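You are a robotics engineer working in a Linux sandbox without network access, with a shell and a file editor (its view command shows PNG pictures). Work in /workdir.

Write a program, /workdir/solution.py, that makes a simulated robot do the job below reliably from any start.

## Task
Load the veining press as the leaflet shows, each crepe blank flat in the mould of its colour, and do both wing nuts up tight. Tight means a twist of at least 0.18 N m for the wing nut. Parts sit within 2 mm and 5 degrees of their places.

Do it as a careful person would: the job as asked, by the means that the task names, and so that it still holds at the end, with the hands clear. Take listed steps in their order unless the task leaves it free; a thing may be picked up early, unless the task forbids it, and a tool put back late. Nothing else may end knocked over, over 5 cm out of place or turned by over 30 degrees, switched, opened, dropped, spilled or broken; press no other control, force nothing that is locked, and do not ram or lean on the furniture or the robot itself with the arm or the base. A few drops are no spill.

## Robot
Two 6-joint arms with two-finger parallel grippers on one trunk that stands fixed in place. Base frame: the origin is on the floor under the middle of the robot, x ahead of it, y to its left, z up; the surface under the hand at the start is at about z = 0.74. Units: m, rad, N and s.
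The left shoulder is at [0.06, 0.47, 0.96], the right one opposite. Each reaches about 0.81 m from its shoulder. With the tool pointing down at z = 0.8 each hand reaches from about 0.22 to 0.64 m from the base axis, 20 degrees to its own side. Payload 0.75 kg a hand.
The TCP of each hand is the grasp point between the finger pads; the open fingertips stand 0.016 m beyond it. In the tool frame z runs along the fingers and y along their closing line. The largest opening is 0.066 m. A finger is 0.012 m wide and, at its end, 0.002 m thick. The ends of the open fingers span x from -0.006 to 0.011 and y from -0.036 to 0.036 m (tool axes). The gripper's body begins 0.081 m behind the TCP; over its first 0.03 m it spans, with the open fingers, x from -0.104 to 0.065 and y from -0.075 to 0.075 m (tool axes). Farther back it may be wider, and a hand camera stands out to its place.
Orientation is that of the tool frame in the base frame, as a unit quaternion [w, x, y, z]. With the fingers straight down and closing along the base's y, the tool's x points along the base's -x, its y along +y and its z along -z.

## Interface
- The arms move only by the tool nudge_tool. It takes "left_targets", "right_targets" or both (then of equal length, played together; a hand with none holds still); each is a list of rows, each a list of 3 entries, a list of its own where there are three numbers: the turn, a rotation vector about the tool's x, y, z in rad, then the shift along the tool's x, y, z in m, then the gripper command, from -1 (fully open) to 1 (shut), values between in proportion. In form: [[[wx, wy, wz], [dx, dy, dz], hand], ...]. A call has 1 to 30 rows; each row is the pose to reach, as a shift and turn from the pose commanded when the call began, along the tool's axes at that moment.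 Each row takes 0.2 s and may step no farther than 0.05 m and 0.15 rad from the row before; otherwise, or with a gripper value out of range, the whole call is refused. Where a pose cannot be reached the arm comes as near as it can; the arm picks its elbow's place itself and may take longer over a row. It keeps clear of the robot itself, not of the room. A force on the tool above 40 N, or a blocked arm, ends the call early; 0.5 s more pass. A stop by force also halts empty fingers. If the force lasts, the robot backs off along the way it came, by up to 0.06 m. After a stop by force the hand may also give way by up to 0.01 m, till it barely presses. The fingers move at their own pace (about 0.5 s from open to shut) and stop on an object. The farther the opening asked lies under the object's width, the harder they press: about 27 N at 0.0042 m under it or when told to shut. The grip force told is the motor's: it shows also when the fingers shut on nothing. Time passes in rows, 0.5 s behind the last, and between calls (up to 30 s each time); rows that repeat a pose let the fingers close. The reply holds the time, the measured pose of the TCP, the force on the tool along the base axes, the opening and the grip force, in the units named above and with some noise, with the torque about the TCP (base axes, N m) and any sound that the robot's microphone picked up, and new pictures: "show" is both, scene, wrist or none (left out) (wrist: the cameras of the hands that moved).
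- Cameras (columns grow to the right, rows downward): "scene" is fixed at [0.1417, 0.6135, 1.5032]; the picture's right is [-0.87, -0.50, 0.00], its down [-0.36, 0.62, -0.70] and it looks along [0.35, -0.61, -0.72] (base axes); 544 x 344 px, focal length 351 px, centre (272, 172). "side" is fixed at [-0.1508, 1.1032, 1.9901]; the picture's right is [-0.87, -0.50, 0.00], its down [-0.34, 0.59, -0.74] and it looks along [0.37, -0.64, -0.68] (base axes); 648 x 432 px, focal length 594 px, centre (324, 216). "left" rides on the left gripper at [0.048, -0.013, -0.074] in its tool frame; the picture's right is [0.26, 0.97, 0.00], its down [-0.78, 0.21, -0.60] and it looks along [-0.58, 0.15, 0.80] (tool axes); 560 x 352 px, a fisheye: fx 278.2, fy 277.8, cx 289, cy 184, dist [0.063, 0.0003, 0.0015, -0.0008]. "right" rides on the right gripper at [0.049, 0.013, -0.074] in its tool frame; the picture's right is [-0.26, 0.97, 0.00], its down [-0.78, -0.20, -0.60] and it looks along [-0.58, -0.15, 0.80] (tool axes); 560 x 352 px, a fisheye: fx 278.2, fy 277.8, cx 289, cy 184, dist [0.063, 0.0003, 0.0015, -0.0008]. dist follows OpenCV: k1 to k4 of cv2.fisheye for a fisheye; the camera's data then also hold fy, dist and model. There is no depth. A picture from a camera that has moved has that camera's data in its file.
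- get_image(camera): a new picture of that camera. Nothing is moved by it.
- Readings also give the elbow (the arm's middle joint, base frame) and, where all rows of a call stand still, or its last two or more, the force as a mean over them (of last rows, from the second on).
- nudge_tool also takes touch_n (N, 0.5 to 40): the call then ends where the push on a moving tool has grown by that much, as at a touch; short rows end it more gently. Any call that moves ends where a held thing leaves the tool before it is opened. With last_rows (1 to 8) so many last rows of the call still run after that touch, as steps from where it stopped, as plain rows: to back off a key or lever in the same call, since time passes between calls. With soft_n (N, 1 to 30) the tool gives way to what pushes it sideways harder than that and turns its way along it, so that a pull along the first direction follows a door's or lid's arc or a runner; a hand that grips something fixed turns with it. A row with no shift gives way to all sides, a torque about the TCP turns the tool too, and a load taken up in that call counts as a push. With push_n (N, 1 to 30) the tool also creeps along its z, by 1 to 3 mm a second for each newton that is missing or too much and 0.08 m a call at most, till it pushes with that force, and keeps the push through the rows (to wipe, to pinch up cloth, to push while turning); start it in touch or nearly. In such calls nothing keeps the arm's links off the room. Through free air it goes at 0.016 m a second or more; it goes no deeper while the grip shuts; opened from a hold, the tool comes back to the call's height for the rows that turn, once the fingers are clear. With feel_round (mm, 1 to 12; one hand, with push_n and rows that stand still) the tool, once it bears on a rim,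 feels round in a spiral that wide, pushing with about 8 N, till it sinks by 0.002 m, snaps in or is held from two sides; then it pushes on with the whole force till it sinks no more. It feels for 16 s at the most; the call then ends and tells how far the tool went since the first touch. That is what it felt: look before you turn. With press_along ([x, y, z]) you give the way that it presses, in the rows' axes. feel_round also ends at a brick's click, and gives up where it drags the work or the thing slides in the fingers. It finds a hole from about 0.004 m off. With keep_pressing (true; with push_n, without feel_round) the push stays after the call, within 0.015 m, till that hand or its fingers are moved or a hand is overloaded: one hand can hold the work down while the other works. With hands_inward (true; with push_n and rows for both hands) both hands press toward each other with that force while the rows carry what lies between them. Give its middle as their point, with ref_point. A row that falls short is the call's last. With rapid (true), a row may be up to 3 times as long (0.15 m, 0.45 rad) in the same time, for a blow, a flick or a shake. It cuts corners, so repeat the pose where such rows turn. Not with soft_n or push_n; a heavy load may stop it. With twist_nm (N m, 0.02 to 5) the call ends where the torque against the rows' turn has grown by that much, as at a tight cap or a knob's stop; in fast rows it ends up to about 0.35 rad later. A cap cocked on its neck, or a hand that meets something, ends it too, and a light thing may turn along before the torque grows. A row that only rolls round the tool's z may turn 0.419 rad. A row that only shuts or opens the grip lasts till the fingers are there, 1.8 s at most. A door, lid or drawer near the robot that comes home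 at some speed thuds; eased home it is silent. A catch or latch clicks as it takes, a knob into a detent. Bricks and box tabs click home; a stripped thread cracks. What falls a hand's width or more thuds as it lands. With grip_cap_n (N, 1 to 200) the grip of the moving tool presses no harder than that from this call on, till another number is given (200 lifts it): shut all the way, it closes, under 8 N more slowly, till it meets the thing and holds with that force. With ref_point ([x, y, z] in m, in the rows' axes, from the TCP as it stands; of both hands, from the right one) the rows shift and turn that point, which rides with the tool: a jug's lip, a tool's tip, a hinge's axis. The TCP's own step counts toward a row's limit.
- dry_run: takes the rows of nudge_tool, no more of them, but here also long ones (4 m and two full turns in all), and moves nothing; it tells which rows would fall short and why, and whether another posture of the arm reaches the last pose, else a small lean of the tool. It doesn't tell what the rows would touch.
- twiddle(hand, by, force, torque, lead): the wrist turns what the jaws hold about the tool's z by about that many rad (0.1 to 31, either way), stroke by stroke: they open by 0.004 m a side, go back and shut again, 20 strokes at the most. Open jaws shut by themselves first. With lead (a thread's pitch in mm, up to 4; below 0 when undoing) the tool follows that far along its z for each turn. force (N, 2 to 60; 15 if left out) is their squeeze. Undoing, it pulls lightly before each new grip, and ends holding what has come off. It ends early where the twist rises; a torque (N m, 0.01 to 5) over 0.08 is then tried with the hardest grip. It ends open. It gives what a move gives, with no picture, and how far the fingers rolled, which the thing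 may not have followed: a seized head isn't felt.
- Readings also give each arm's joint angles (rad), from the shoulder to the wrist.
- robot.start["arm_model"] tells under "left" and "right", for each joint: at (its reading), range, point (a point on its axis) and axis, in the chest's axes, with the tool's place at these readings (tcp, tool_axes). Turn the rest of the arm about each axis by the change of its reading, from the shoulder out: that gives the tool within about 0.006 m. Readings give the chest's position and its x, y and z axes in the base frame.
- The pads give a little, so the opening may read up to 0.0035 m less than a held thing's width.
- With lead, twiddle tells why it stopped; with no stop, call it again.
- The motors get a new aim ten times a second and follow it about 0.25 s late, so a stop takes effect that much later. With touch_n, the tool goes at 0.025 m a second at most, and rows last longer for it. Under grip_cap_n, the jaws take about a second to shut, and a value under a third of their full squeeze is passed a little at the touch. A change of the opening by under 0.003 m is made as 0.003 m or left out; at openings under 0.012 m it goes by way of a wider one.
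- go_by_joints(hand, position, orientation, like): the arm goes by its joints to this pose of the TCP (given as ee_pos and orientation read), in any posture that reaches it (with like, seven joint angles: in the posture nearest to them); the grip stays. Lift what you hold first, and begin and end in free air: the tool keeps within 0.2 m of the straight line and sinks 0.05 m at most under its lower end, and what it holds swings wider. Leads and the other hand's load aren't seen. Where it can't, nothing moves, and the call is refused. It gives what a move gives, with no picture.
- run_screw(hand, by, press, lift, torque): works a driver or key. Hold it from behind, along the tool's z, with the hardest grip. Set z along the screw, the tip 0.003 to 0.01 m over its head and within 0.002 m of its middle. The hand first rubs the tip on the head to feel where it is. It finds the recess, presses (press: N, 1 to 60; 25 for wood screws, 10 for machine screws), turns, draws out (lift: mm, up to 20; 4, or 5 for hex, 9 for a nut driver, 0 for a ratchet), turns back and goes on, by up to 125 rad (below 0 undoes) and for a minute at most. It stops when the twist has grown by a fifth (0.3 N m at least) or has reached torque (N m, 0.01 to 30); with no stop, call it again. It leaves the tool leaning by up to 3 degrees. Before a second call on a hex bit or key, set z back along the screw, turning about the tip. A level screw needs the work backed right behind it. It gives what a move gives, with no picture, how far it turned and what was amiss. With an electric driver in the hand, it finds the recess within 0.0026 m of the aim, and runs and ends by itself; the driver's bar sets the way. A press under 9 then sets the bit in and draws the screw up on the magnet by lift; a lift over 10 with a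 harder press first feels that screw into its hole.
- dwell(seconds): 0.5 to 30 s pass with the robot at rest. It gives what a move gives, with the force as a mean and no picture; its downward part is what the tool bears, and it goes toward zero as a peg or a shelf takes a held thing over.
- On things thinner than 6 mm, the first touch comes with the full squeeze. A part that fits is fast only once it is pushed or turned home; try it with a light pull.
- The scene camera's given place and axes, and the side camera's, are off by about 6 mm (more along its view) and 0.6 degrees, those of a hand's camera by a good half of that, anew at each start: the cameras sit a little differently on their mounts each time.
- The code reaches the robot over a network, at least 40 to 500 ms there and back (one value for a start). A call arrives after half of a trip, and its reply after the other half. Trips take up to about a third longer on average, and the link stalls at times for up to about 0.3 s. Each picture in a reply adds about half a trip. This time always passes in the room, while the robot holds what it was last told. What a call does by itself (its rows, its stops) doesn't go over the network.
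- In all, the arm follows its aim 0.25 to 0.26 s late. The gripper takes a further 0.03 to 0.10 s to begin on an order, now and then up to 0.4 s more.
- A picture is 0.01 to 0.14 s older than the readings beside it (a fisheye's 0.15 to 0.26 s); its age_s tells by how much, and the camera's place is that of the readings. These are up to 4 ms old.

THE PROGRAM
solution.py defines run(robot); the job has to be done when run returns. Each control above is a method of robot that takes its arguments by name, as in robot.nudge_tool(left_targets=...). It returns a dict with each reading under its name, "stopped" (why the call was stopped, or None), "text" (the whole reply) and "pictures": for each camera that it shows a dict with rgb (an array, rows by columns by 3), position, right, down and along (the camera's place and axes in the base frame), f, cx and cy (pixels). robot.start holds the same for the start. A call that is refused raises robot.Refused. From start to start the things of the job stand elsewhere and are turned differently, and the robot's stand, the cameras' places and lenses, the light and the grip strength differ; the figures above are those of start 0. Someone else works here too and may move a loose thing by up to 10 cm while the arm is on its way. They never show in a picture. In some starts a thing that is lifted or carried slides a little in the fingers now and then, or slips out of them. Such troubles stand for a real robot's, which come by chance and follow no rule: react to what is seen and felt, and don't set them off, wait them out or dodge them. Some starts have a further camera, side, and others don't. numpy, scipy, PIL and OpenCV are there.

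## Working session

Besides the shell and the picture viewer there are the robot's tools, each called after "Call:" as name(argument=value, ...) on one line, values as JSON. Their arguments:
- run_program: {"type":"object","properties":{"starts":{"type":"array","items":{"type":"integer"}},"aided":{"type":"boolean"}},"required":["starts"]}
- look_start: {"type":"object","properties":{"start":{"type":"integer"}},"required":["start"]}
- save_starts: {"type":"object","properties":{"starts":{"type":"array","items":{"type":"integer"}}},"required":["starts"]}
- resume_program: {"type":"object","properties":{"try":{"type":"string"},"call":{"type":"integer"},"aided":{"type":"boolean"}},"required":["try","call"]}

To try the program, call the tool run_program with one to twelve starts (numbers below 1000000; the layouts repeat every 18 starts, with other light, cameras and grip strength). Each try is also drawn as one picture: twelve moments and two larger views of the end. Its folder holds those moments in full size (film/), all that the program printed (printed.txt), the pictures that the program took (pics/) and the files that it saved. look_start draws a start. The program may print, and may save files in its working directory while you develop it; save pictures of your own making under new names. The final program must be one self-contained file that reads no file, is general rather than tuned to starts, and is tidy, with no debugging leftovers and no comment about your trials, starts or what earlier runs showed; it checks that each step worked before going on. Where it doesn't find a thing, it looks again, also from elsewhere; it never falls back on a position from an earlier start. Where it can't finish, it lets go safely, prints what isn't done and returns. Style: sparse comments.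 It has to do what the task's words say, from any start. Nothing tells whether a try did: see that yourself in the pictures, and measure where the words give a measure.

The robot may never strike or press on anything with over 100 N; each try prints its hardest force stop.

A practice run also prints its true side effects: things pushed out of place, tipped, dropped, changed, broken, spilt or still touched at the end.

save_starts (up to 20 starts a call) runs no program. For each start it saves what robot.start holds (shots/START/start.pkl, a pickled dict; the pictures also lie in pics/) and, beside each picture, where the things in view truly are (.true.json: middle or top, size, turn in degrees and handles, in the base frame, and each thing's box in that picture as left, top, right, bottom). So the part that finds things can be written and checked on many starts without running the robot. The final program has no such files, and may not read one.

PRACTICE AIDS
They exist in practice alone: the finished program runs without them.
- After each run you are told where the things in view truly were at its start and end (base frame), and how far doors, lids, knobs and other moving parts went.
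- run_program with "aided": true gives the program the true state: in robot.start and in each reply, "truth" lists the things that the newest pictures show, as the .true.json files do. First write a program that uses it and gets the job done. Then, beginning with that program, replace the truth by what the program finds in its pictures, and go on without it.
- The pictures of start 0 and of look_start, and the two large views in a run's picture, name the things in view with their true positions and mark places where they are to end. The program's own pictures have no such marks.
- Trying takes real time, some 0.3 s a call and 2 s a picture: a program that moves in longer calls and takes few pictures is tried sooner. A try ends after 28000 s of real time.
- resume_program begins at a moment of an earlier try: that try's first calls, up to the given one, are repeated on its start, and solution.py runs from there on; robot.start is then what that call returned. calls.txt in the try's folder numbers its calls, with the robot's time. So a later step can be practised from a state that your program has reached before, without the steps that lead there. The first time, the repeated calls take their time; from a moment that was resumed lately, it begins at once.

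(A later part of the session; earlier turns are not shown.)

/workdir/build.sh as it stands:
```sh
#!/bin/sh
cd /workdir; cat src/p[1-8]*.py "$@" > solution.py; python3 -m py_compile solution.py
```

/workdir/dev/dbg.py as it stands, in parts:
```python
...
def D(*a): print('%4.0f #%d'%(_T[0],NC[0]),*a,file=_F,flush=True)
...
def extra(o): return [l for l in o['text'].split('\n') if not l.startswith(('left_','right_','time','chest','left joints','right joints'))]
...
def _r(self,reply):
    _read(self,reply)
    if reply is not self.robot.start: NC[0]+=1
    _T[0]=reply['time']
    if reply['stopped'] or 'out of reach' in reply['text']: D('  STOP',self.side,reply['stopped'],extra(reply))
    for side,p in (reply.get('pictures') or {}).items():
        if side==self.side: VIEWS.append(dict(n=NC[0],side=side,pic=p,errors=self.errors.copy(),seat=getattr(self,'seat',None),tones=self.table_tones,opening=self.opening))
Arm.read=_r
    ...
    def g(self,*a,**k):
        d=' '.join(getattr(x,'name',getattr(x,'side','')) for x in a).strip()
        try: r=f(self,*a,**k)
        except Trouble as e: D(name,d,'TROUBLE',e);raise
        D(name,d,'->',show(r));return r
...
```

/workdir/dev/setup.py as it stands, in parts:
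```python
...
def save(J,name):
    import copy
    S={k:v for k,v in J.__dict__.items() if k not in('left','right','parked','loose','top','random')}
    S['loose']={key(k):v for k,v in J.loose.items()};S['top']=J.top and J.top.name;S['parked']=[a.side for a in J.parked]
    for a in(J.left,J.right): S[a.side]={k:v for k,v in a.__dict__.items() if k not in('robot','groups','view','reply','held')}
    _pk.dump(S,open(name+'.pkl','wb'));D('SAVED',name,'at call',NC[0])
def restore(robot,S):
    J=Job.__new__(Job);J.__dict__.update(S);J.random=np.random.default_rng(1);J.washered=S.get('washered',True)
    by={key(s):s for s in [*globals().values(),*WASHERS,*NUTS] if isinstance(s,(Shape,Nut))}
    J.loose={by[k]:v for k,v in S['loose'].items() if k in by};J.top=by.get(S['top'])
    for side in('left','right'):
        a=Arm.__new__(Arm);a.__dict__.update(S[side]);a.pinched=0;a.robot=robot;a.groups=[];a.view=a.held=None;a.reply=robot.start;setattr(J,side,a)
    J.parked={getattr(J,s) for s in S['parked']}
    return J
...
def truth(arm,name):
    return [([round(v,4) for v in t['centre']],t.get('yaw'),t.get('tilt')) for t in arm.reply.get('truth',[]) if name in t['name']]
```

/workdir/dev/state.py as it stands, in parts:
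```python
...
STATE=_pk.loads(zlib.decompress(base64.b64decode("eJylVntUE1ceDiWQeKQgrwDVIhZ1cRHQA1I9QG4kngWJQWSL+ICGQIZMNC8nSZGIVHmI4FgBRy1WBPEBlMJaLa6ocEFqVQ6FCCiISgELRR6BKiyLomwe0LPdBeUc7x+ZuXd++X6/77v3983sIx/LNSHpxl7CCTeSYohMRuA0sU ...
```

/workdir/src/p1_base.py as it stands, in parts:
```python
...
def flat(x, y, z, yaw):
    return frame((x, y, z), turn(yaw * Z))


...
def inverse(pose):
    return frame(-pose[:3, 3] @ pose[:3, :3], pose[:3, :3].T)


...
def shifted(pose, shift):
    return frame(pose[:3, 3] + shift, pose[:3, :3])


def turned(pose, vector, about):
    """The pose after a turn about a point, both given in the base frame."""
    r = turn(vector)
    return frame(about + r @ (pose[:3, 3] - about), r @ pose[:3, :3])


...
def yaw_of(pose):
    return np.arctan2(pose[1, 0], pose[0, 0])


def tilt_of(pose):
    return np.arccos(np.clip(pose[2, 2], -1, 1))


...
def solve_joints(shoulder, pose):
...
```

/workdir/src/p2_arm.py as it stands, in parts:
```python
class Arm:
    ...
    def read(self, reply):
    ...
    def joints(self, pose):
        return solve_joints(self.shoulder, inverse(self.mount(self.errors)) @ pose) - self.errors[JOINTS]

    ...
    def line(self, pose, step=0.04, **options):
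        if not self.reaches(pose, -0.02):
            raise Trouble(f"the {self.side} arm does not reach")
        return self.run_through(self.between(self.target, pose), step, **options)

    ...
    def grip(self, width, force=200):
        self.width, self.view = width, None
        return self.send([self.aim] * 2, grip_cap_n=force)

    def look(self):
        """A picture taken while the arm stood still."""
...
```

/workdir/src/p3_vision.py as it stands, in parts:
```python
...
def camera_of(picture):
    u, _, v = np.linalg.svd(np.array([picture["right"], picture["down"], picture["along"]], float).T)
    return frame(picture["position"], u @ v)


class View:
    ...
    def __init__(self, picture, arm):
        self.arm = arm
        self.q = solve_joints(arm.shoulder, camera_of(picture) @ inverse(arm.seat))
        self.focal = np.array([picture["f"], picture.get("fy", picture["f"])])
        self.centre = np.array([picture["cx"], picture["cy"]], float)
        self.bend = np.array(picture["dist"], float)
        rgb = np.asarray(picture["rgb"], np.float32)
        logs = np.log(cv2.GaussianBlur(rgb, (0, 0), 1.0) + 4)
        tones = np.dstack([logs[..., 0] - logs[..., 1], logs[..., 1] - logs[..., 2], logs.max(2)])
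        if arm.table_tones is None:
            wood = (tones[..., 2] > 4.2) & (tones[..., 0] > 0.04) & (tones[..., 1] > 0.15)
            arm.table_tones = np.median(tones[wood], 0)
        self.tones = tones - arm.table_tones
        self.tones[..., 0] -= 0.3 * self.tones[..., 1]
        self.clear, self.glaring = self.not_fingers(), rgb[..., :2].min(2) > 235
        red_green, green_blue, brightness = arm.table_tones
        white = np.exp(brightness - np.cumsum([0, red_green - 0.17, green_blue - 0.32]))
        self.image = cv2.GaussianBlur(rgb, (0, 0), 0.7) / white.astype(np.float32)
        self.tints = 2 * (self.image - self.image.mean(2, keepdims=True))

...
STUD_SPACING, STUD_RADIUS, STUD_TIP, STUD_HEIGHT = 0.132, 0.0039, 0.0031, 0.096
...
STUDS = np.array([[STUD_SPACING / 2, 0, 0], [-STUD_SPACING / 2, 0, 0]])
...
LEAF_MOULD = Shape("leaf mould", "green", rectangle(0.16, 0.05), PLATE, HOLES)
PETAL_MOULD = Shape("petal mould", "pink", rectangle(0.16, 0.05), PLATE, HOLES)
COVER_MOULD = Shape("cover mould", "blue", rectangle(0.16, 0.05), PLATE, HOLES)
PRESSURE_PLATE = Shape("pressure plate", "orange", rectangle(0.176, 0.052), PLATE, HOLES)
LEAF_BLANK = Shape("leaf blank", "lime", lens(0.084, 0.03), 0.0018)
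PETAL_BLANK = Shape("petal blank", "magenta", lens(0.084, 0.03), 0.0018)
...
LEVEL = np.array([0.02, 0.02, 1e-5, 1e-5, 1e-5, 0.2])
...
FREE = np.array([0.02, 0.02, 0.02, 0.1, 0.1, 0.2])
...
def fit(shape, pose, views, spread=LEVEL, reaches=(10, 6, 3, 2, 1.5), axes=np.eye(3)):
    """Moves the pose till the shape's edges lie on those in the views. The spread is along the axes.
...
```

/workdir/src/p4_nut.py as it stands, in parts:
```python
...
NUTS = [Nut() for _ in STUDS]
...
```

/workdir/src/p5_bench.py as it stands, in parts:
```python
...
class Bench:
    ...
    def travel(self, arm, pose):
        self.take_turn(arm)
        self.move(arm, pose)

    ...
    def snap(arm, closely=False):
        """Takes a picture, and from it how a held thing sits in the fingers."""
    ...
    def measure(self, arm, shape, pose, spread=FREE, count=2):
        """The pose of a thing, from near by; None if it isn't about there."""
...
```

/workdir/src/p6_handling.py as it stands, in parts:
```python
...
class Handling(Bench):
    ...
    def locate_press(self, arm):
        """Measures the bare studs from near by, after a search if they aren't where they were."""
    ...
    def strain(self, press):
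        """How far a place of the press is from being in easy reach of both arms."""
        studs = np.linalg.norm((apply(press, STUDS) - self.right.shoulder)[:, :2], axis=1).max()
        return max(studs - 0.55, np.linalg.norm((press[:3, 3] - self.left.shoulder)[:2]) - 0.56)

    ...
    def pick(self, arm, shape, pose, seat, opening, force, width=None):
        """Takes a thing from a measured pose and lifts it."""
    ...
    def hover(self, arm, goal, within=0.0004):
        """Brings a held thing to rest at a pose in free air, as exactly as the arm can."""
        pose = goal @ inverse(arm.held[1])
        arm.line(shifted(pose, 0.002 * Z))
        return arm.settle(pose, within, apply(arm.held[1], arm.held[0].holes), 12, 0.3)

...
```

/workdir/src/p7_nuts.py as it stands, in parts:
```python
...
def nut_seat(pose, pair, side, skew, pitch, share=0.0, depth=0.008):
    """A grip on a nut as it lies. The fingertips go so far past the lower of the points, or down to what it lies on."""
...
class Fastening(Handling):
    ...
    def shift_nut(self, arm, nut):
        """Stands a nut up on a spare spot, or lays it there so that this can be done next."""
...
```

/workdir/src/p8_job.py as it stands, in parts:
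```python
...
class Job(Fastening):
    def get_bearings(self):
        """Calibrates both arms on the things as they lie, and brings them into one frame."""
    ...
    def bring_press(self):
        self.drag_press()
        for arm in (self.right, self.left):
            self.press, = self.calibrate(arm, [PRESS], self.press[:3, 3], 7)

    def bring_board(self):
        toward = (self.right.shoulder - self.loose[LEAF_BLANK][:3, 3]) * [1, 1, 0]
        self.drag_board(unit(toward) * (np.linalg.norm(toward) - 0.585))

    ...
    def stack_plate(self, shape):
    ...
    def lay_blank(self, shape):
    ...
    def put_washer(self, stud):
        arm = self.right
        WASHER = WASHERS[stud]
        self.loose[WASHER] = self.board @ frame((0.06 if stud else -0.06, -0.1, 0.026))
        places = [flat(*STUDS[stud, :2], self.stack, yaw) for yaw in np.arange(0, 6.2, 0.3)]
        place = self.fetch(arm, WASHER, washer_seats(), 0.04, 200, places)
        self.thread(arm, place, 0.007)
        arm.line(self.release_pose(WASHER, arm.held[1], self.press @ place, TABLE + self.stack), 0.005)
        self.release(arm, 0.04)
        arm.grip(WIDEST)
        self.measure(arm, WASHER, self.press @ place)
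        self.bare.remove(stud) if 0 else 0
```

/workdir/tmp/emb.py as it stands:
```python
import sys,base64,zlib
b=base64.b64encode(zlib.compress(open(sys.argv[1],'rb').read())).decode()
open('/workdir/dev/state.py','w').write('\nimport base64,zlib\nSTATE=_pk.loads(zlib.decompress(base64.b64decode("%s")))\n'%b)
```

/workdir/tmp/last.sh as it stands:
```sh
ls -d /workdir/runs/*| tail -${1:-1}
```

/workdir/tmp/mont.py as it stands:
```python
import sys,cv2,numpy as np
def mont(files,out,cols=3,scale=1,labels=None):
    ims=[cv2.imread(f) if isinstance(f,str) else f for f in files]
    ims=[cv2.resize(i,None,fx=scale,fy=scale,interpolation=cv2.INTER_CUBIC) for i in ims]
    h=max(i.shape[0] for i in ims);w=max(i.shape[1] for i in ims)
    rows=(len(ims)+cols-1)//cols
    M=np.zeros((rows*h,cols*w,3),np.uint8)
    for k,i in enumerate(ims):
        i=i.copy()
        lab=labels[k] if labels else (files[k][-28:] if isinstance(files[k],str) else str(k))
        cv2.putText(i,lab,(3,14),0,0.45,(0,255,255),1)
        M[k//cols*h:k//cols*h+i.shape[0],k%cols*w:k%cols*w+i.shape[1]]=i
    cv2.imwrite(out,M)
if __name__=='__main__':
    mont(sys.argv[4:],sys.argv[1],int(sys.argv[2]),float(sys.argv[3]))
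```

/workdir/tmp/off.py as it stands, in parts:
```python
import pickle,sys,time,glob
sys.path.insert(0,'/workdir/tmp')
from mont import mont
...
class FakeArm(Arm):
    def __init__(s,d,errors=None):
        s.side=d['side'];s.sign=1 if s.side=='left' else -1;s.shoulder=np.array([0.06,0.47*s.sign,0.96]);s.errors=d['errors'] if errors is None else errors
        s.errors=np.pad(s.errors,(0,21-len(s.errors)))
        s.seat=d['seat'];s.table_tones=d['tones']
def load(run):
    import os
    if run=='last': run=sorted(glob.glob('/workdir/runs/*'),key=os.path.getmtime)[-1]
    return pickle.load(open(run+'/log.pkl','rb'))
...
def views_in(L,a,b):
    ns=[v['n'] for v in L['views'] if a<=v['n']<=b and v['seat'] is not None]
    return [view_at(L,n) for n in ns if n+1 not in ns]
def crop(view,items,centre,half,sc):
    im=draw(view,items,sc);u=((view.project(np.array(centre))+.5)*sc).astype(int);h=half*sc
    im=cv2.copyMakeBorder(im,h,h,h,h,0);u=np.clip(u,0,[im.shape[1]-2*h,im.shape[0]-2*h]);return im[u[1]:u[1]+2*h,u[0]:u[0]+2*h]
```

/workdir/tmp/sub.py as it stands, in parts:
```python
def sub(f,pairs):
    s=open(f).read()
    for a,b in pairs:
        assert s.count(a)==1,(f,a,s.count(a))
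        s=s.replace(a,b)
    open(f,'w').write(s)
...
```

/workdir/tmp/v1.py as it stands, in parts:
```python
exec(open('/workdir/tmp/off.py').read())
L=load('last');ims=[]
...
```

```bash
cd /workdir && cat > tmp/ed.py <<'E'
import sys;sys.path.insert(0,'/workdir/tmp')
from sub import *
sub('src/p3_vision.py',[("""        self.arm = arm
        self.q = solve_joints(arm.shoulder, camera_of(picture) @ inverse(arm.seat))
""","""        self.arm, self.q = arm, arm.q.copy()
""")])
sub('dev/dbg.py',[("opening=self.opening))","opening=self.opening,q=self.q.copy()))")])
sub('tmp/off.py',[("s.seat=d['seat'];s.table_tones=d['tones']","s.seat=d['seat'];s.table_tones=d['tones'];s.opening=d['opening']\n        s.q=d['q'] if 'q' in d else solve_joints(s.shoulder,camera_of(d['pic'])@inverse(s.seat))")])
sub('src/p8_job.py',[("""
        self.bare.remove(stud) if 0 else 0""","\n")])
E
python3 tmp/ed.py; cat dev/e20.py dev/e21.py dev/e22.py dev/e23.py dev/e25.py; cat shots/1/pics/000_scene.true.json | head -c 2500
```

```text
@guarded
def run(robot):
    for k in range(5):
        o=robot.get_image(camera='scene');D(o['time'],[(t['name'][:11],t['centre'],t['yaw'],t['tilt']) for t in o['truth'] if 'blank' in t['name'] or 'mould' in t['name'] or 'nut' in t['name']])
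        for _ in range(5): robot.dwell(seconds=30)
@guarded
def run(robot):
    J=restore(robot,STATE);A=J.right
    for x in (0.394,0.26):
        P=frame([x,0.0,0.90],pointing(0.3));J.travel(A,P);A.settle(P,0.0005)
        for j in (1,2,4,0,3):
            q0=A.q.copy();a0=A.resting(q0);A.send([a0]);q0=A.q.copy();o=[]
            for s in list(range(2,21,2))+list(range(18,-21,-3)):
                a=a0.copy();a[j]+=s*1e-3;A.send([a]);o.append('%d:%.1f'%(s,(A.q-q0)[j]*1e3))
            D(x,j,'drag %.1f'%(A.drag(q0)[j]*1e3),' '.join(o),'others',(A.q-q0)*1e3)
            A.goal=A.q.copy();A.line(P)
@guarded
def run(robot):
    J=restore(robot,STATE);arm=J.right
    D('strain',J.strain(J.press));J.drag_press();J.locate_press(arm);D('strain',J.strain(J.press));save(J,'s1')
    for stud,offs in((0,(0.0025*X,0.0025*Y,0.0015*X,-0.0015*Y,0*X)),(1,(0*X,))):
        W=WASHERS[stud];J.loose[W]=J.board@frame((0.06 if stud else -0.06,-0.1,0.026))
        for off in offs:
            places=[flat(*STUDS[stud,:2],STUD_HEIGHT+0.0008,yaw) for yaw in np.arange(0,6.2,0.3)]
            place=J.fetch(arm,W,washer_seats(),0.04,200,places)
            J.locate_press(arm);top=shifted(J.press@place,off)
            J.travel(arm,shifted(top,0.012*Z)@inverse(arm.held[1]));J.snap(arm,True)
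            n=NC[0];e=J.hover(arm,top);D('hover',off*1e3,'left %.2f'%(e*1e3),NC[0]-n);J.snap(arm,True);J.note(top,arm)
            J.release(arm,0.04);arm.look();t=[t for t in arm.reply['truth'] if 'washer' in t['name'] or 'base' in t['name']];D([(x['centre'],x['tilt']) for x in t])
            t=min([x for x in t if 'washer' in x['name']],key=lambda x:np.linalg.norm(x['centre']-top[:3,3]))
            J.loose[W]=frame(np.array(t['centre'])-0.0015*Z)
        del J.loose[W]
    save(J,'s2')

def truth(arm,name):
    return [([round(v,4) for v in t['centre']],t.get('tilt')) for t in arm.reply.get('truth',[]) if name in t['name']]
@guarded
def run(robot):
    J=restore(robot,STATE);arm=J.right
    W=WASHERS[0]
    J.loose[W]=flat(0.413,-0.1736,0.766,0)
    for stud,offs in ((0,[(0,0),(0.8,0),(0,0.8),(-0.8,0),(0,-0.8),(1.5,0),(0,1.5),(-1.5,0)]),(1,[(0,0),(0.8,0),(0,0.8),(-0.8,0),(0,-0.8),(0,-1.5)])):
        places=[flat(*STUDS[stud,:2],J.stack,yaw) for yaw in np.arange(0,6.2,0.3)]
        if arm.held is None:
            place=J.fetch(arm,W,washer_seats(),0.04,200,places)
        else:
            place=inverse(J.press)@J.placing(arm,W,arm.held[1],[J.press@p for p in places])
        J.locate_press(arm)
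        top=shifted(J.press@place,(STUD_HEIGHT-place[2,3])*Z)
        J.travel(arm,shifted(top,0.012*Z)@inverse(arm.held[1]));J.snap(arm,True)
        for o in offs:
            off=np.r_[o,0]*1e-3
            left=J.hover(arm,shifted(top,off+0.0015*Z))
            D('stud',stud,'off',o,'left %.2f'%(left*1e3),'at',(arm.pose@arm.held[1])[:3,3]*1e3-top[:3,3]*1e3)
            arm.line(shifted(arm.pose,-0.0085*Z),0.003)
            J.snap(arm,True)
            now=arm.pose@arm.held[1]
            D('      ->',(now[:3,3]-top[:3,3])*1e3,'tilt %.1f'%np.degrees(tilt_of(now)),'open %.1f'%(arm.opening*1e3),arm.reply['right_contact_force'])
            arm.line(shifted(arm.pose,0.018*Z));J.snap(arm,True)
            if tilt_of(arm.pose@arm.held[1])>0.15: D('tilted');return

def truth(arm,name):
    return [([round(v,4) for v in t['centre']],t.get('yaw'),t.get('tilt')) for t in arm.reply.get('truth',[]) if name in t['name']]
@guarded
def run(robot):
    J=restore(robot,STATE);arm=J.right
    for n in NUTS[::-1]:
        for k in range(4):
            t=_tm.process_time();J.shift_nut(arm,n);D('cpu',_tm.process_time()-t,'left at',P6(J.loose[n]))
            J.loose[n]=J.measure(arm,n,J.loose[n]);D(truth(arm,'nut'))
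            if tilt_of(J.loose[n])<0.15: break
    save(J,'s3')
{"time_s": 0.0, "things": [{"name": "veining press base", "centre": [0.534, 0.103, 0.788], "size": [0.2, 0.09, 0.096], "yaw": -11.0, "tilt": 0, "foot_top_z": [0.74, 0.836], "box": [214, 150, 286, 215]}, {"name": "leaf mould", "centre": [0.564, 0.377, 0.773], "size": [0.16, 0.05, 0.014], "yaw": -86.0, "tilt": 0, "foot_top_z": [0.766, 0.78], "box": [129, 213, 196, 275]}, {"name": "wired leaf blank", "centre": [0.682, -0.205, 0.767], "size": [0.084, 0.03, 0.003], "yaw": -90.0, "tilt": 0, "foot_top_z": [0.766, 0.769], "box": [262, 109, 276, 120]}, {"name": "petal mould", "centre": [0.412, 0.366, 0.773], "size": [0.16, 0.05, 0.014], "yaw": -86.0, "tilt": 0, "foot_top_z": [0.766, 0.78], "box": [183, 239, 249, 310]}, {"name": "wired petal blank", "centre": [0.617, -0.205, 0.767], "size": [0.084, 0.03, 0.003], "yaw": -90.0, "tilt": 0, "foot_top_z": [0.766, 0.769], "box": [278, 115, 292, 126]}, {"name": "cover mould", "centre": [0.64, 0.383, 0.773], "size": [0.16, 0.05, 0.014], "yaw": -86.0, "tilt": 0, "foot_top_z": [0.766, 0.78], "box": [104, 202, 172, 260]}, {"name": "pressure plate", "centre": [0.488, 0.371, 0.773], "size": [0.176, 0.052, 0.014], "yaw": -86.0, "tilt": 0, "foot_top_z": [0.766, 0.78], "box": [152, 223, 224, 295]}, {"name": "thick washer", "centre": [0.481, -0.145, 0.767], "size": [0.024, 0.024, 0.003], "yaw": -90.0, "tilt": 0, "foot_top_z": [0.766, 0.769], "box": [307, 140, 315, 146]}, {"name": "thick washer", "centre": [0.482, -0.265, 0.767], "size": [0.024, 0.024, 0.003], "yaw": -90.0, "tilt": 0, "foot_top_z": [0.766, 0.769]}, {"name": "wing nut", "centre": [0.532, -0.089, 0.75], "size": [0.039, 0.016, 0.021], "yaw": 25.0, "tilt": 0, "foot_top_z": [0.74, 0.761], "box": [281, 147, 294, 155]}, {"name":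 "wing nut", "centre": [0.51, -0.302, 0.766], "size": [0.039, 0.016, 0.021], "yaw": -11.0, "tilt": 90, "foot_top_z": [0.758, 0.774], "box": [323, 114, 334, 121]}, {"name": "blank board", "centre": [0.582, -0.205, 0.755], "size": [0.21, 0.27, 0.031], "yaw": -90.0, "tilt": 0, "foot_top_z": [0.74, 0.771], "box": [242, 101, 345, 161]}, {"name": "blue linen napkin", "centre": [0.527, -0.51, 0.76], "corners": [[0.432, -0.561, 0.753], [0.572, -0.572, 0.763], [0.643, -0.487, 0.741], [0.475, -0.452, 0.754]], "top_z": 0.799, "own_corners": [[0.515, -0.512, 0.741], [0.455, -0.566, 0.741], [0.544, -0.542, 0.787], [0.643, -0.487, 0.741]], "lies_open": 0.16, "box": [320, 86, 356, 102]}]}
```

```bash
cd /workdir && cat > dev/e29.py <<'E'

def TT(J,*names):
    o=J.right.robot.get_image(camera='scene');NC[0]+=1
    D('TRUTH',[(t['name'][:12],[round(v*1e3,1) for v in t['centre']],t.get('yaw'),t.get('tilt')) for t in o.get('truth',[]) if any(n in t['name'] for n in names)])
@guarded
def run(robot):
    J=Job(robot);J.get_bearings();save(J,'s0')
    J.bring_press();J.bring_board();D('strain',J.strain(J.press));save(J,'s1')
    J.stack_plate(LEAF_MOULD);J.lay_blank(LEAF_BLANK);TT(J,'leaf','base');save(J,'s2')
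    J.stack_plate(PETAL_MOULD);J.lay_blank(PETAL_BLANK);TT(J,'petal','base');save(J,'s3')
    J.stack_plate(COVER_MOULD);J.stack_plate(PRESSURE_PLATE);save(J,'s4')
    J.put_washer(0);J.put_washer(1);J.washered=True;TT(J,'washer','base','nut');save(J,'s5')
E
./build.sh dev/dbg.py dev/setup.py dev/e29.py
```

```text
(no output)
```

Call:
run_program(starts=[1], aided=true)

```text
start 1: the program ran to its end; ended at 1053 s after 539 calls; force stops 0; side effects: none; picture: runs/044_start1/film.png
truly, at the start (base frame, m): veining press base middle [0.534, 0.103, 0.788], turned -11.0 degrees; leaf mould middle [0.564, 0.377, 0.773], turned -86.0 degrees; wired leaf blank middle [0.682, -0.205, 0.767], turned -90.0 degrees; petal mould middle [0.412, 0.366, 0.773], turned -86.0 degrees; wired petal blank middle [0.617, -0.205, 0.767], turned -90.0 degrees; cover mould middle [0.64, 0.383, 0.773], turned -86.0 degrees; pressure plate middle [0.488, 0.371, 0.773], turned -86.0 degrees; thick washer middle [0.481, -0.145, 0.767], turned -90.0 degrees; thick washer middle [0.482, -0.265, 0.767], turned -90.0 degrees; wing nut middle [0.532, -0.089, 0.75], turned 25.0 degrees; wing nut middle [0.51, -0.302, 0.766], turned -11.0 degrees; blank board middle [0.582, -0.205, 0.755], turned -90.0 degrees; blue linen napkin middle [0.527, -0.51, 0.76], its own corners [[0.515, -0.512, 0.741], [0.455, -0.566, 0.741], [0.544, -0.542, 0.787], [0.643, -0.487, 0.741]], 16% lying open
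truly, at the end (base frame, m): veining press base middle [0.33, 0.003, 0.788], turned -17.0 degrees; leaf mould middle [0.331, 0.004, 0.769], turned 163.0 degrees; wired leaf blank middle [0.332, 0.003, 0.773], turned -17.0 degrees; petal mould middle [0.33, 0.004, 0.783], turned 163.0 degrees; wired petal blank middle [0.332, 0.002, 0.787], turned -17.0 degrees; cover mould middle [0.33, 0.004, 0.797], turned 163.0 degrees; pressure plate middle [0.33, 0.004, 0.811], turned 163.0 degrees; thick washer middle [0.268, 0.023, 0.819], turned 67.0 degrees; thick washer middle [0.394, -0.015, 0.819], turned 61.0 degrees; wing nut middle [0.532, -0.089, 0.75], turned 25.0 degrees; wing nut middle [0.419, -0.332, 0.766], turned -18.0 degrees; blank board middle [0.504, -0.246, 0.755], turned -97.0 degrees; mould board middle [0.526, 0.374, 0.753], turned -86.0 degrees; yellow t-shirt middle [0.568, 0.668, 0.775], its own corners (two of the hem, then the upper outer ends) [[0.628, 0.693, 0.741], [0.577, 0.646, 0.741], [0.464, 0.68, 0.742], [0.544, 0.708, 0.741]], the middle of its top edge [0.552, 0.689, 0.817], 17% lying open; veining press leaflet middle [0.845, 0.066, 0.873], turned -91.0 degrees
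```

```bash
cd /workdir; sh tmp/last.sh; cat $(sh tmp/last.sh)/dbg.txt | cut -c1-260
```

```text
/workdir/runs/044_start1
  64 #34 calibrate right ['(582.9 -201.6 740.0 yaw 90.5 tilt 0.0 roll 0)'] typ 0.97 [  0.    -8.63   5.63  14.6  -14.52  45.57] [ 1.89 -1.17  6.34]
 108 #52 calibrate right ['(533.7 105.7 740.0 yaw 169.0 tilt 0.0 roll 0)'] typ 0.85 [  0.01  -6.2    4.94  14.65 -14.63  45.19] [ 1.98 -1.24  4.68]
 167 #79 calibrate left ['(409.4 361.2 766.0 yaw 93.8 tilt 0.0 roll 0)', '(560.9 371.3 766.0 yaw 93.8 tilt 0.0 roll 0)', '(636.7 376.4 766.0 yaw 93.9 tilt 0.0 roll 0)'] typ 0.96 [ -0.    -3.49  -0.55 -29.78  15.28  27.72] [ 0.4  -1.77  3.49]
 208 #96 calibrate left ['(528.9 97.2 740.0 yaw 168.2 tilt 0.0 roll 0)'] typ 0.80 [ -0.    -3.03   0.32 -29.87  14.19  27.2 ] [ 0.8  -1.58  3.21]
 224 #102 measure left pressure plate -> None
 236 #106 measure left pressure plate -> None
 252 #113 measure left pressure plate -> None
 262 #118 measure left pressure plate -> (490.0 374.8 766.6 yaw 93.8 tilt 0.3 roll -0)
 262 #118 find left pressure plate -> (490.0 374.8 766.6 yaw 93.8 tilt 0.3 roll -0)
 262 #118 SAVED s0 at call 118
 283 #122    fit studs 2 (533.7 105.7 740.0 yaw 168.2 tilt 0.0 roll 0) m 0.89 s 1.00 moved [-0.05 -0.02 -0.    0.    0.   -0.82]
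 304 #133 drag_press  -> None
 349 #153 calibrate right ['(330.2 5.8 740.0 yaw 163.7 tilt 0.0 roll 0)'] typ 0.92 [  0.01  -5.5    4.99  14.52 -14.74  45.84] [ 1.94 -1.01  4.09]
 399 #174 calibrate left ['(329.1 8.6 740.0 yaw 163.0 tilt 0.0 roll 0)'] typ 0.88 [  0.    -3.71   0.39 -29.75  14.28  27.21] [ 0.81 -1.44  3.85]
 433 #189 measure right blank board -> (505.7 -243.1 740.0 yaw -96.6 tilt 0.0 roll 0)
 433 #189 strain 0.016888332301903675
 433 #189 SAVED s1 at call 189
 445 #194 measure left leaf mould -> (565.8 379.9 766.2 yaw 93.8 tilt 0.2 roll 0)
 445 #194 choose_seat left leaf mould -> pos [ 1.6   0.   12.92] toolz [-0.1  0.  -1. ] tooly [0. 1. 0.]
 445 #194 pick leaf mould at (565.8 379.9 766.2 yaw 93.8 tilt 0.2 roll 0) toolz [ 0.  -0.1 -1. ] tooly [-1.   -0.07  0.  ] seat [ 0.3   0.   13.01] (0.066, 200)
 465 #205    held leaf mould m 0.97 moved [ 1.17 -0.13 -1.22  0.9   0.52  0.06]
 465 #205    picked open 49.3 vs plan [ 1.25 -0.12 -0.76  0.98  0.19  0.02]
 479 #210    fit studs 2 (329.2 8.2 740.0 yaw 163.0 tilt 0.0 roll 0) m 0.74 s 1.00 moved [ 0.12 -0.37  0.   -0.    0.   -0.04]
 486 #213    at [-0.13 -0.16  2.04 -0.13  0.09  2.25] open 49.3
 488 #215    at [-0.58 -0.41 -8.89 -0.58 -0.09 -8.52] open 49.3
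 505 #223 measure left leaf mould -> (329.1 8.9 762.7 yaw -17.2 tilt 0.2 roll -0)
 520 #228 measure right leaf blank -> (605.1 -252.0 766.8 yaw -96.6 tilt 1.2 roll 1)
 520 #228 choose_seat right leaf blank -> pos [ 0. -0. 14.] toolz [ 0.  0. -1.] tooly [0. 1. 0.]
 520 #228 pick leaf blank at (605.1 -252.0 766.8 yaw -96.6 tilt 1.2 roll 1) toolz [ 0.01 -0.02 -1.  ] tooly [ 0.99 -0.11  0.01] seat [ 0.  0. 14.] (0.042, 5)
 537 #238    held leaf blank m 0.82 moved [ 0.98 -0.84 -1.65 -0.48  0.62  0.34]
 537 #238    picked open 29.6 vs plan [ 1.24  0.21 -0.42 -0.82  0.56  0.33]
 549 #242    fit studs 2 (330.2 5.8 740.0 yaw 163.7 tilt 0.0 roll -0) m 0.97 s 1.00 moved [ 1.   -2.45 -0.   -0.   -0.    0.69]
 564 #253    at [ 0.14 -0.11  8.53] open 29.6
 576 #261 measure right leaf blank -> (331.0 5.3 773.0 yaw -16.3 tilt 1.1 roll 0)
 583 #265 measure right leaf mould -> (330.7 6.3 761.7 yaw 163.6 tilt 0.1 roll -0)
 583 #266 TRUTH [('veining pres', [330.0, 4.0, 788.0], -17.0, 0), ('leaf mould', [331.0, 4.0, 769.0], 163.0, 0), ('wired leaf b', [332.0, 3.0, 773.0], -17.0, 0)]
 583 #266 SAVED s2 at call 266
 596 #271 measure left petal mould -> (414.4 369.5 766.0 yaw 93.8 tilt 0.3 roll -0)
 596 #271 choose_seat left petal mould -> pos [ 1.6   0.   12.92] toolz [-0.1  0.  -1. ] tooly [0. 1. 0.]
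 596 #271 pick petal mould at (414.4 369.5 766.0 yaw 93.8 tilt 0.3 roll -0) toolz [ 0.01 -0.1  -0.99] tooly [-1.   -0.07 -0.  ] seat [ 0.3   0.   13.01] (0.066, 200)
 612 #280    held petal mould m 0.93 moved [ 0.49 -1.13 -0.56  0.15 -0.11  0.1 ]
 612 #280    picked open 49.3 vs plan [ 0.21  0.11 -0.5  -0.17 -0.29 -0.04]
 617 #282    held petal mould m 0.89 moved [-0.82  0.05  0.01 -0.34  0.49 -0.19]
 622 #284    held petal mould m 0.96 moved [ 1.37 -0.29 -0.56  0.46 -0.31  0.24]
 622 #284    fit studs 2 (328.8 8.2 740.0 yaw 162.8 tilt 0.0 roll -0) m 0.83 s 1.00 moved [-1.4   2.45  0.    0.   -0.   -0.89]
 626 #286    held petal mould m 0.98 moved [-1.3   0.5   0.99 -0.46 -0.14 -0.03]
 629 #289    at [ 0.1  -0.22  2.01  0.1  -0.16  2.98] open 49.3
 633 #292    at [ 1.12 -0.01 -7.7   1.12  0.27 -6.91] open 49.3
 648 #300 measure left petal mould -> (328.3 8.9 776.3 yaw -17.3 tilt 0.1 roll 0)
 661 #305 measure right petal blank -> (540.7 -245.7 766.7 yaw -96.4 tilt 0.8 roll 0)
 661 #305 choose_seat right petal blank -> pos [ 0. -0. 14.] toolz [ 0.  0. -1.] tooly [0. 1. 0.]
 661 #305 pick petal blank at (540.7 -245.7 766.7 yaw -96.4 tilt 0.8 roll 0) toolz [ 0.01 -0.   -1.  ] tooly [ 0.99 -0.11  0.01] seat [ 0.  0. 14.] (0.042, 5)
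 677 #314    held petal blank m 0.87 moved [ 0.63 -0.15 -1.21  0.43  0.17  0.2 ]
 677 #314    picked open 29.6 vs plan [ 0.87  0.09 -1.18  0.78  0.1   0.39]
 689 #318    fit studs 2 (330.2 5.7 740.0 yaw 163.8 tilt 0.0 roll -0) m 0.82 s 0.96 moved [ 1.34 -2.55  0.   -0.    0.    1.01]
 707 #331    at [-0.11 -0.58  9.48] open 29.6
 721 #339 measure right petal blank -> (329.9 4.6 786.8 yaw -16.3 tilt 1.2 roll 1)
 729 #343 measure right petal mould -> (329.7 5.9 776.3 yaw 163.5 tilt 0.2 roll 0)
 729 #344 TRUTH [('veining pres', [330.0, 4.0, 788.0], -17.0, 0), ('petal mould', [330.0, 4.0, 783.0], 163.0, 0), ('wired petal ', [332.0, 2.0, 787.0], -17.0, 0)]
 729 #344 SAVED s3 at call 344
 744 #350 measure left cover mould -> (641.5 384.9 766.6 yaw 93.8 tilt 0.1 roll -0)
 744 #350 choose_seat left cover mould -> pos [ 1.6   0.   12.92] toolz [-0.1  0.  -1. ] tooly [0. 1. 0.]
 744 #350 pick cover mould at (641.5 384.9 766.6 yaw 93.8 tilt 0.1 roll -0) toolz [ 0.01 -0.1  -0.99] tooly [-1.   -0.07  0.  ] seat [ 0.3   0.   13.01] (0.066, 200)
 760 #359    picked open 49.3 vs plan [ 0.43 -0.04 -1.39  0.02  0.08 -0.04]
 769 #363    fit studs 2 (328.6 8.5 740.0 yaw 162.9 tilt 0.0 roll -0) m 0.73 s 1.00 moved [-1.6   2.82  0.    0.    0.   -0.92]
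 779 #369    at [-0.1  -0.09  3.14 -0.1  -0.23  2.05] open 49.3
 781 #371    at [-0.23  0.93 -7.22 -0.22  0.93 -8.3 ] open 49.3
 796 #380 measure left cover mould -> (328.6 9.3 790.4 yaw -17.0 tilt 0.1 roll -0)
 805 #384 measure left pressure plate -> (489.9 374.8 766.6 yaw 93.7 tilt 0.4 roll -0)
 805 #384 choose_seat left pressure plate -> pos [ 1.6   0.   12.92] toolz [-0.1  0.  -1. ] tooly [0. 1. 0.]
 805 #384 pick pressure plate at (489.9 374.8 766.6 yaw 93.7 tilt 0.4 roll -0) toolz [-0.   -0.1  -0.99] tooly [-1.   -0.07  0.01] seat [ 0.3   0.   13.01] (0.066, 200)
 822 #394    held pressure plate m 0.87 moved [ 0.46 -0.14 -1.03  0.68  0.19 -0.01]
 822 #394    picked open 51.0 vs plan [ 0.32 -0.18  0.01  0.65 -0.14 -0.11]
 837 #399    fit studs 2 (329.1 8.2 740.0 yaw 163.1 tilt 0.0 roll -0) m 0.81 s 1.00 moved [ 0.52 -0.32 -0.    0.   -0.    0.17]
 858 #414    at [ 0.91 -0.31  2.56  0.91 -0.26  2.47] open 51.0
 861 #416    at [ 0.53 -1.49  0.23  0.53 -1.07  0.6 ] open 51.0
 868 #422    at [ 0.18 -0.14  1.5   0.18  0.14  1.63] open 51.0
 871 #424    at [ 0.57 -0.68 -7.53  0.58  0.45 -8.49] open 51.0
 889 #434 measure left pressure plate -> (328.7 8.4 804.3 yaw -16.9 tilt 0.4 roll -0)
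 889 #434 SAVED s4 at call 434
 904 #439 measure right washer -> (415.0 -171.3 766.7 yaw -102.8 tilt 0.9 roll -1)
 904 #439 choose_seat right washer -> pos [ 0.   0.  13.5] toolz [ 0.  0. -1.] tooly [0. 1. 0.]
 904 #439 pick washer at (415.0 -171.3 766.7 yaw -102.8 tilt 0.9 roll -1) toolz [ 0.01  0.01 -1.  ] tooly [ 0.98 -0.22  0.01] seat [ 0.   0.  13.5] (0.04, 200)
 918 #449    held washer m 0.96 moved [-0.6  -0.9   0.    1.26 -1.19  0.  ]
 918 #449    picked open 22.7 vs plan [ 0.01 -0.09 -0.06  1.21 -0.87  0.25]
 929 #455    fit studs 2 (330.1 6.2 740.0 yaw 163.5 tilt 0.0 roll -0) m 0.83 s 1.00 moved [ 1.05 -2.    0.   -0.   -0.    0.47]
 937 #461    at [0.01 0.18 3.15] open 22.7
 940 #463    at [ 0.75 -0.36 -2.6 ] open 22.7
 953 #475    at [0.25 0.12 1.29] open 22.7
 955 #477    held washer m 1.00 moved [ 0.14 -0.01 -0.    0.38  3.87  0.03]
 955 #477    at [ 0.93 -0.26 -1.6 ] open 22.7
 964 #485    at [-0.19 -0.08  2.39] open 22.7
 967 #487    at [ 0.33 -0.07 -6.35] open 22.7
 983 #496 measure right washer -> (267.2 24.4 817.9 yaw 67.3 tilt 3.5 roll -3)
 993 #500 measure right washer -> (399.4 -291.1 767.2 yaw -96.1 tilt 1.3 roll -1)
 993 #500 choose_seat right washer -> pos [ 0.   0.  13.5] toolz [ 0.  0. -1.] tooly [0. 1. 0.]
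 993 #500 pick washer at (399.4 -291.1 767.2 yaw -96.1 tilt 1.3 roll -1) toolz [-0.02  0.01 -1.  ] tooly [ 0.99 -0.11 -0.02] seat [ 0.   0.  13.5] (0.04, 200)
1010 #509    held washer m 0.98 moved [ 0.44  0.68 -0.   -3.61 -0.45 -0.02]
1010 #509    picked open 22.7 vs plan [-0.12  0.12  0.82 -3.1  -0.57 -0.01]
1020 #513    fit studs 2 (330.5 5.6 740.0 yaw 164.0 tilt 0.0 roll -0) m 0.71 s 1.00 moved [ 0.37 -0.58  0.    0.    0.    0.46]
1035 #526    at [ 0.1  -0.37  2.24] open 22.7
1039 #529    at [-0.97  0.08 -5.06] open 22.7
1052 #538 measure right washer -> (393.8 -12.5 818.2 yaw 67.2 tilt 0.5 roll 0)
1052 #539 TRUTH [('veining pres', [330.0, 3.0, 788.0], -17.0, 0), ('thick washer', [268.0, 23.0, 819.0], 67.0, 0), ('thick washer', [394.0, -15.0, 819.0], 61.0, 0), ('wing nut', [532.0, -89.0, 750.0], 25.0, 0), ('wing nut', [419.0, -332.0, 766.0], -18.0, 90)]
1052 #539 SAVED s5 at call 539
1052 #539 cpu 52
```

```bash
cd /workdir && cat > tmp/t40.py <<'E'
exec(open('/workdir/tmp/off.py').read())
L=load('runs/044_start1')
ims=[]
for (a,b,mould,blank,z) in ((255,265,LEAF_MOULD,LEAF_BLANK,0.762),(333,343,PETAL_MOULD,PETAL_BLANK,0.776)):
    V=views_in(L,a,b);print([v.n for v in V])
    m0=flat(0.3302,0.0058,z,np.radians(163.7));b0=flat(0.3302,0.005,z+0.01,np.radians(163.7))
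    for vs in [[v] for v in V]+[V]:
        sp=LEVEL if len(vs)==1 else FREE
        m,mm,_=fit(mould,m0,vs,sp,(6,3,2,1.5));bl,bm,_=fit(blank,b0,vs,sp,(6,3,2,1.5))
        rel=inverse(m)@bl
        print(len(vs),rel[:3,3]*1e3,'%.1f'%np.degrees(yaw_of(rel)),'%.2f %.2f'%(mm,bm),m[:3,3]*1e3)
    ims+=[crop(v,[(mould,m),(blank,bl)],m[:3,3]+0.014*Z,130,2) for v in V[:2]]
cv2.imwrite('tmp/a.png',np.vstack([np.hstack(ims[:2]),np.hstack(ims[2:])]))
E
python3 tmp/t40.py
```

```text
[257, 259, 261, 263, 265]
1 [-0.95  0.67 10.  ] -0.1 0.94 0.91 [330.39   6.41 762.  ]
1 [-1.2   0.56 10.  ] 0.2 0.93 0.88 [330.35   6.12 762.  ]
1 [-0.88  0.75 10.  ] 0.1 0.87 0.68 [330.27   5.97 762.  ]
1 [-0.93  0.47 10.  ] 0.2 0.91 0.96 [330.56   6.25 762.  ]
1 [-0.98  0.66 10.  ] 0.2 0.91 0.84 [330.58   6.44 762.  ]
5 [-0.7   0.53 10.72] 0.2 0.91 0.83 [330.42   6.1  762.07]
[335, 337, 339, 341, 343]
1 [-0.82  1.11 10.  ] 0.1 0.94 0.77 [329.71   5.94 776.  ]
1 [-1.   1.2 10. ] 0.3 0.87 0.75 [329.82   5.82 776.  ]
1 [-1.03  0.9  10.  ] 0.3 0.94 0.71 [329.58   6.09 776.  ]
1 [-1.32  0.81 10.  ] -0.0 0.92 0.79 [329.66   6.1  776.  ]
1 [-1.04  0.9  10.  ] 0.5 0.91 0.89 [329.71   6.06 776.  ]
5 [-0.8   1.12 10.63] 0.2 0.92 0.84 [329.67   5.9  776.21]
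```

View /workdir/tmp/a.png

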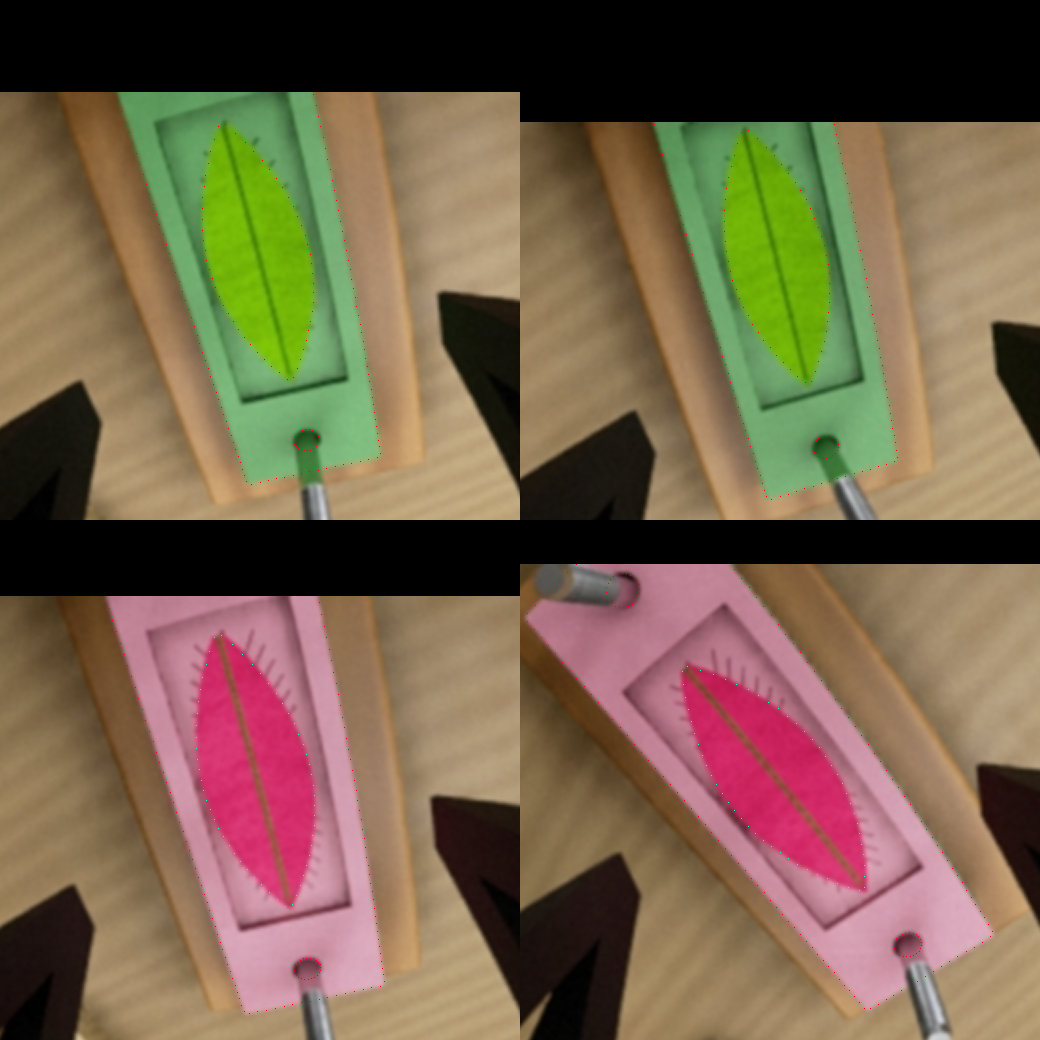

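```bash
cd /workdir && python3 tmp/emb.py runs/044_start1/s5.pkl && cat > dev/e30.py <<'E'

@guarded
def run(robot):
    J=restore(robot,STATE);arm=J.right;n=NUTS[0]
    pose=J.loose[n]=J.measure(arm,n,flat(0.532,-0.087,0.74,0))
    seat=min((nut_seat(pose,HUB,s,0,0,0,0.004) for s in(1,-1)),key=lambda s:abs(arm.joints(pose@inverse(s))[5]))
    J.pick(arm,n,pose,seat,0.03,200)
    D('held',arm.held[1][:3,3]*1e3,arm.held[1][:3,2])
    J.locate_press(arm)
    goals=[J.press@flat(*STUDS[0,:2],STUD_HEIGHT,yaw) for yaw in np.arange(0,6.28,0.1)]
    top=min(goals,key=lambda g:abs(arm.joints(g@inverse(arm.held[1]))[5]+2.7))
    J.travel(arm,shifted(top,0.012*Z)@inverse(arm.held[1]));J.snap(arm,True)
    def st(tag):
        J.snap(arm);now=arm.pose@arm.held[1]
        D(tag,(now[:3,3]-top[:3,3])*1e3,'yaw %.0f tilt %.1f q6 %.2f'%(np.degrees(yaw_of(now)),np.degrees(tilt_of(now)),arm.q[5]),'open %.1f'%(arm.opening*1e3),arm.reply['right_contact_force'],arm.reply['right_torque'],[t for t in truth(arm,'nut') if t[0][2]>0.8],extra(arm.reply)[:-1])
    J.hover(arm,shifted(top,0.002*Z));st('hover')
    for k in range(3):
        arm.line(shifted(arm.target,-0.003*Z),0.003);st('down')
    g0=arm.target
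    for k in range(1,8):
        arm.line(shifted(turned(g0,-0.77*k*Z,top[:3,3]),-0.00015*k*Z));st('turn')
    arm.line(shifted(arm.target,0.012*Z),0.003);st('pull')
    arm.line(shifted(arm.target,-0.008*Z),0.003);st('back')
    arm.grip(0.05);arm.held=None;arm.look();D(truth(arm,'nut'))
    arm.line(shifted(arm.target,0.04*Z));arm.look();D(truth(arm,'nut'),truth(arm,'base'))
E
./build.sh dev/dbg.py dev/setup.py dev/state.py dev/e30.py; tail -3 runs/044_start1/calls.txt | cut -c1-200
```

```text
537 1051.6 s nudge_tool
538 1052.5 s nudge_tool
539 1052.8 s get_image
```

Call:
resume_program(try="runs/044_start1", call=539, aided=true)

```text
start 1: the program ran to its end; ended at 1076 s after 11 calls; force stops 0; side effects: none; picture: runs/045_start1/film.png
truly, at the start (base frame, m): veining press base middle [0.534, 0.103, 0.788], turned -11.0 degrees; leaf mould middle [0.564, 0.377, 0.773], turned -86.0 degrees; wired leaf blank middle [0.682, -0.205, 0.767], turned -90.0 degrees; petal mould middle [0.412, 0.366, 0.773], turned -86.0 degrees; wired petal blank middle [0.617, -0.205, 0.767], turned -90.0 degrees; cover mould middle [0.64, 0.383, 0.773], turned -86.0 degrees; pressure plate middle [0.488, 0.371, 0.773], turned -86.0 degrees; thick washer middle [0.481, -0.145, 0.767], turned -90.0 degrees; thick washer middle [0.482, -0.265, 0.767], turned -90.0 degrees; wing nut middle [0.532, -0.089, 0.75], turned 25.0 degrees; wing nut middle [0.51, -0.302, 0.766], turned -11.0 degrees; blank board middle [0.582, -0.205, 0.755], turned -90.0 degrees; blue linen napkin middle [0.527, -0.51, 0.76], its own corners [[0.515, -0.512, 0.741], [0.455, -0.566, 0.741], [0.544, -0.542, 0.787], [0.643, -0.487, 0.741]], 16% lying open
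truly, at the end (base frame, m): veining press base middle [0.33, 0.003, 0.788], turned -17.0 degrees; leaf mould middle [0.331, 0.004, 0.769], turned 163.0 degrees; wired leaf blank middle [0.332, 0.003, 0.773], turned -17.0 degrees; petal mould middle [0.33, 0.004, 0.783], turned 163.0 degrees; wired petal blank middle [0.332, 0.002, 0.787], turned -17.0 degrees; cover mould middle [0.33, 0.004, 0.797], turned 163.0 degrees; pressure plate middle [0.33, 0.004, 0.811], turned 163.0 degrees; thick washer middle [0.268, 0.023, 0.819], turned 67.0 degrees; thick washer middle [0.394, -0.015, 0.819], turned 61.0 degrees; wing nut middle [0.532, -0.089, 0.75], turned 25.0 degrees; wing nut middle [0.419, -0.332, 0.766], turned -18.0 degrees; blank board middle [0.504, -0.246, 0.755], turned -97.0 degrees; mould board middle [0.526, 0.374, 0.753], turned -86.0 degrees; veining press leaflet middle [0.845, 0.066, 0.873], turned -91.0 degrees; blue linen napkin middle [0.527, -0.51, 0.76], its own corners [[0.515, -0.512, 0.741], [0.455, -0.566, 0.741], [0.544, -0.542, 0.787], [0.643, -0.487, 0.741]], 16% lying open; yellow t-shirt middle [0.568, 0.668, 0.775], its own corners (two of the hem, then the upper outer ends) [[0.628, 0.693, 0.741], [0.577, 0.646, 0.741], [0.464, 0.68, 0.742], [0.544, 0.708, 0.741]], the middle of its top edge [0.552, 0.689, 0.817], 17% lying open
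```

```bash
cd /workdir; sh tmp/last.sh; cat $(sh tmp/last.sh)/dbg.txt | cut -c1-260
```

```text
/workdir/runs/045_start1
1070 #8 measure right wing nut -> (532.4 -86.5 739.7 yaw -154.5 tilt 1.6 roll -1)
1070 #8 pick wing nut at (532.4 -86.5 739.7 yaw -154.5 tilt 1.6 roll -1) toolz [-0. -0. -1.] tooly [-0.43  0.9   0.  ] seat [-0.12 -0.15 18.82] (0.03, 200)
1076 #11 Traceback (most recent call last):
  File "solution.py", line 1529, in run
    try: f(robot)
         ~^^^^^^^
  File "solution.py", line 1590, in run
    J.pick(arm,n,pose,seat,0.03,200)
    ~~~~~~^^^^^^^^^^^^^^^^^^^^^^^^^^
  File "solution.py", line 1576, in _p
    _pick(self,arm,shape,pose,seat,*a);D('   picked open %.1f'%(arm.opening*1e3),'vs plan',err(arm.held[1],seat))
    ~~~~~^^^^^^^^^^^^^^^^^^^^^^^^^^^^^
  File "solution.py", line 1238, in pick
    arm.line(backed(grasp, 0.008))
    ~~~~~~~~^^^^^^^^^^^^^^^^^^^^^^
  File "solution.py", line 283, in line
    raise Trouble(f"the {self.side} arm does not reach")
<run_path>.Trouble: the right arm does not reach

1076 #11 cpu 1
```

```bash
cd /workdir && python3 - <<'E'
s=open('dev/e30.py').read()
s=s.replace("    seat=min(","    J.shift_nut(arm,n);pose=J.loose[n]=J.measure(arm,n,J.loose[n]);save(J,'s6')\n    seat=min(")
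open('dev/e30.py','w').write(s)
E
./build.sh dev/dbg.py dev/setup.py dev/state.py dev/e30.py
```

```text
(no output)
```

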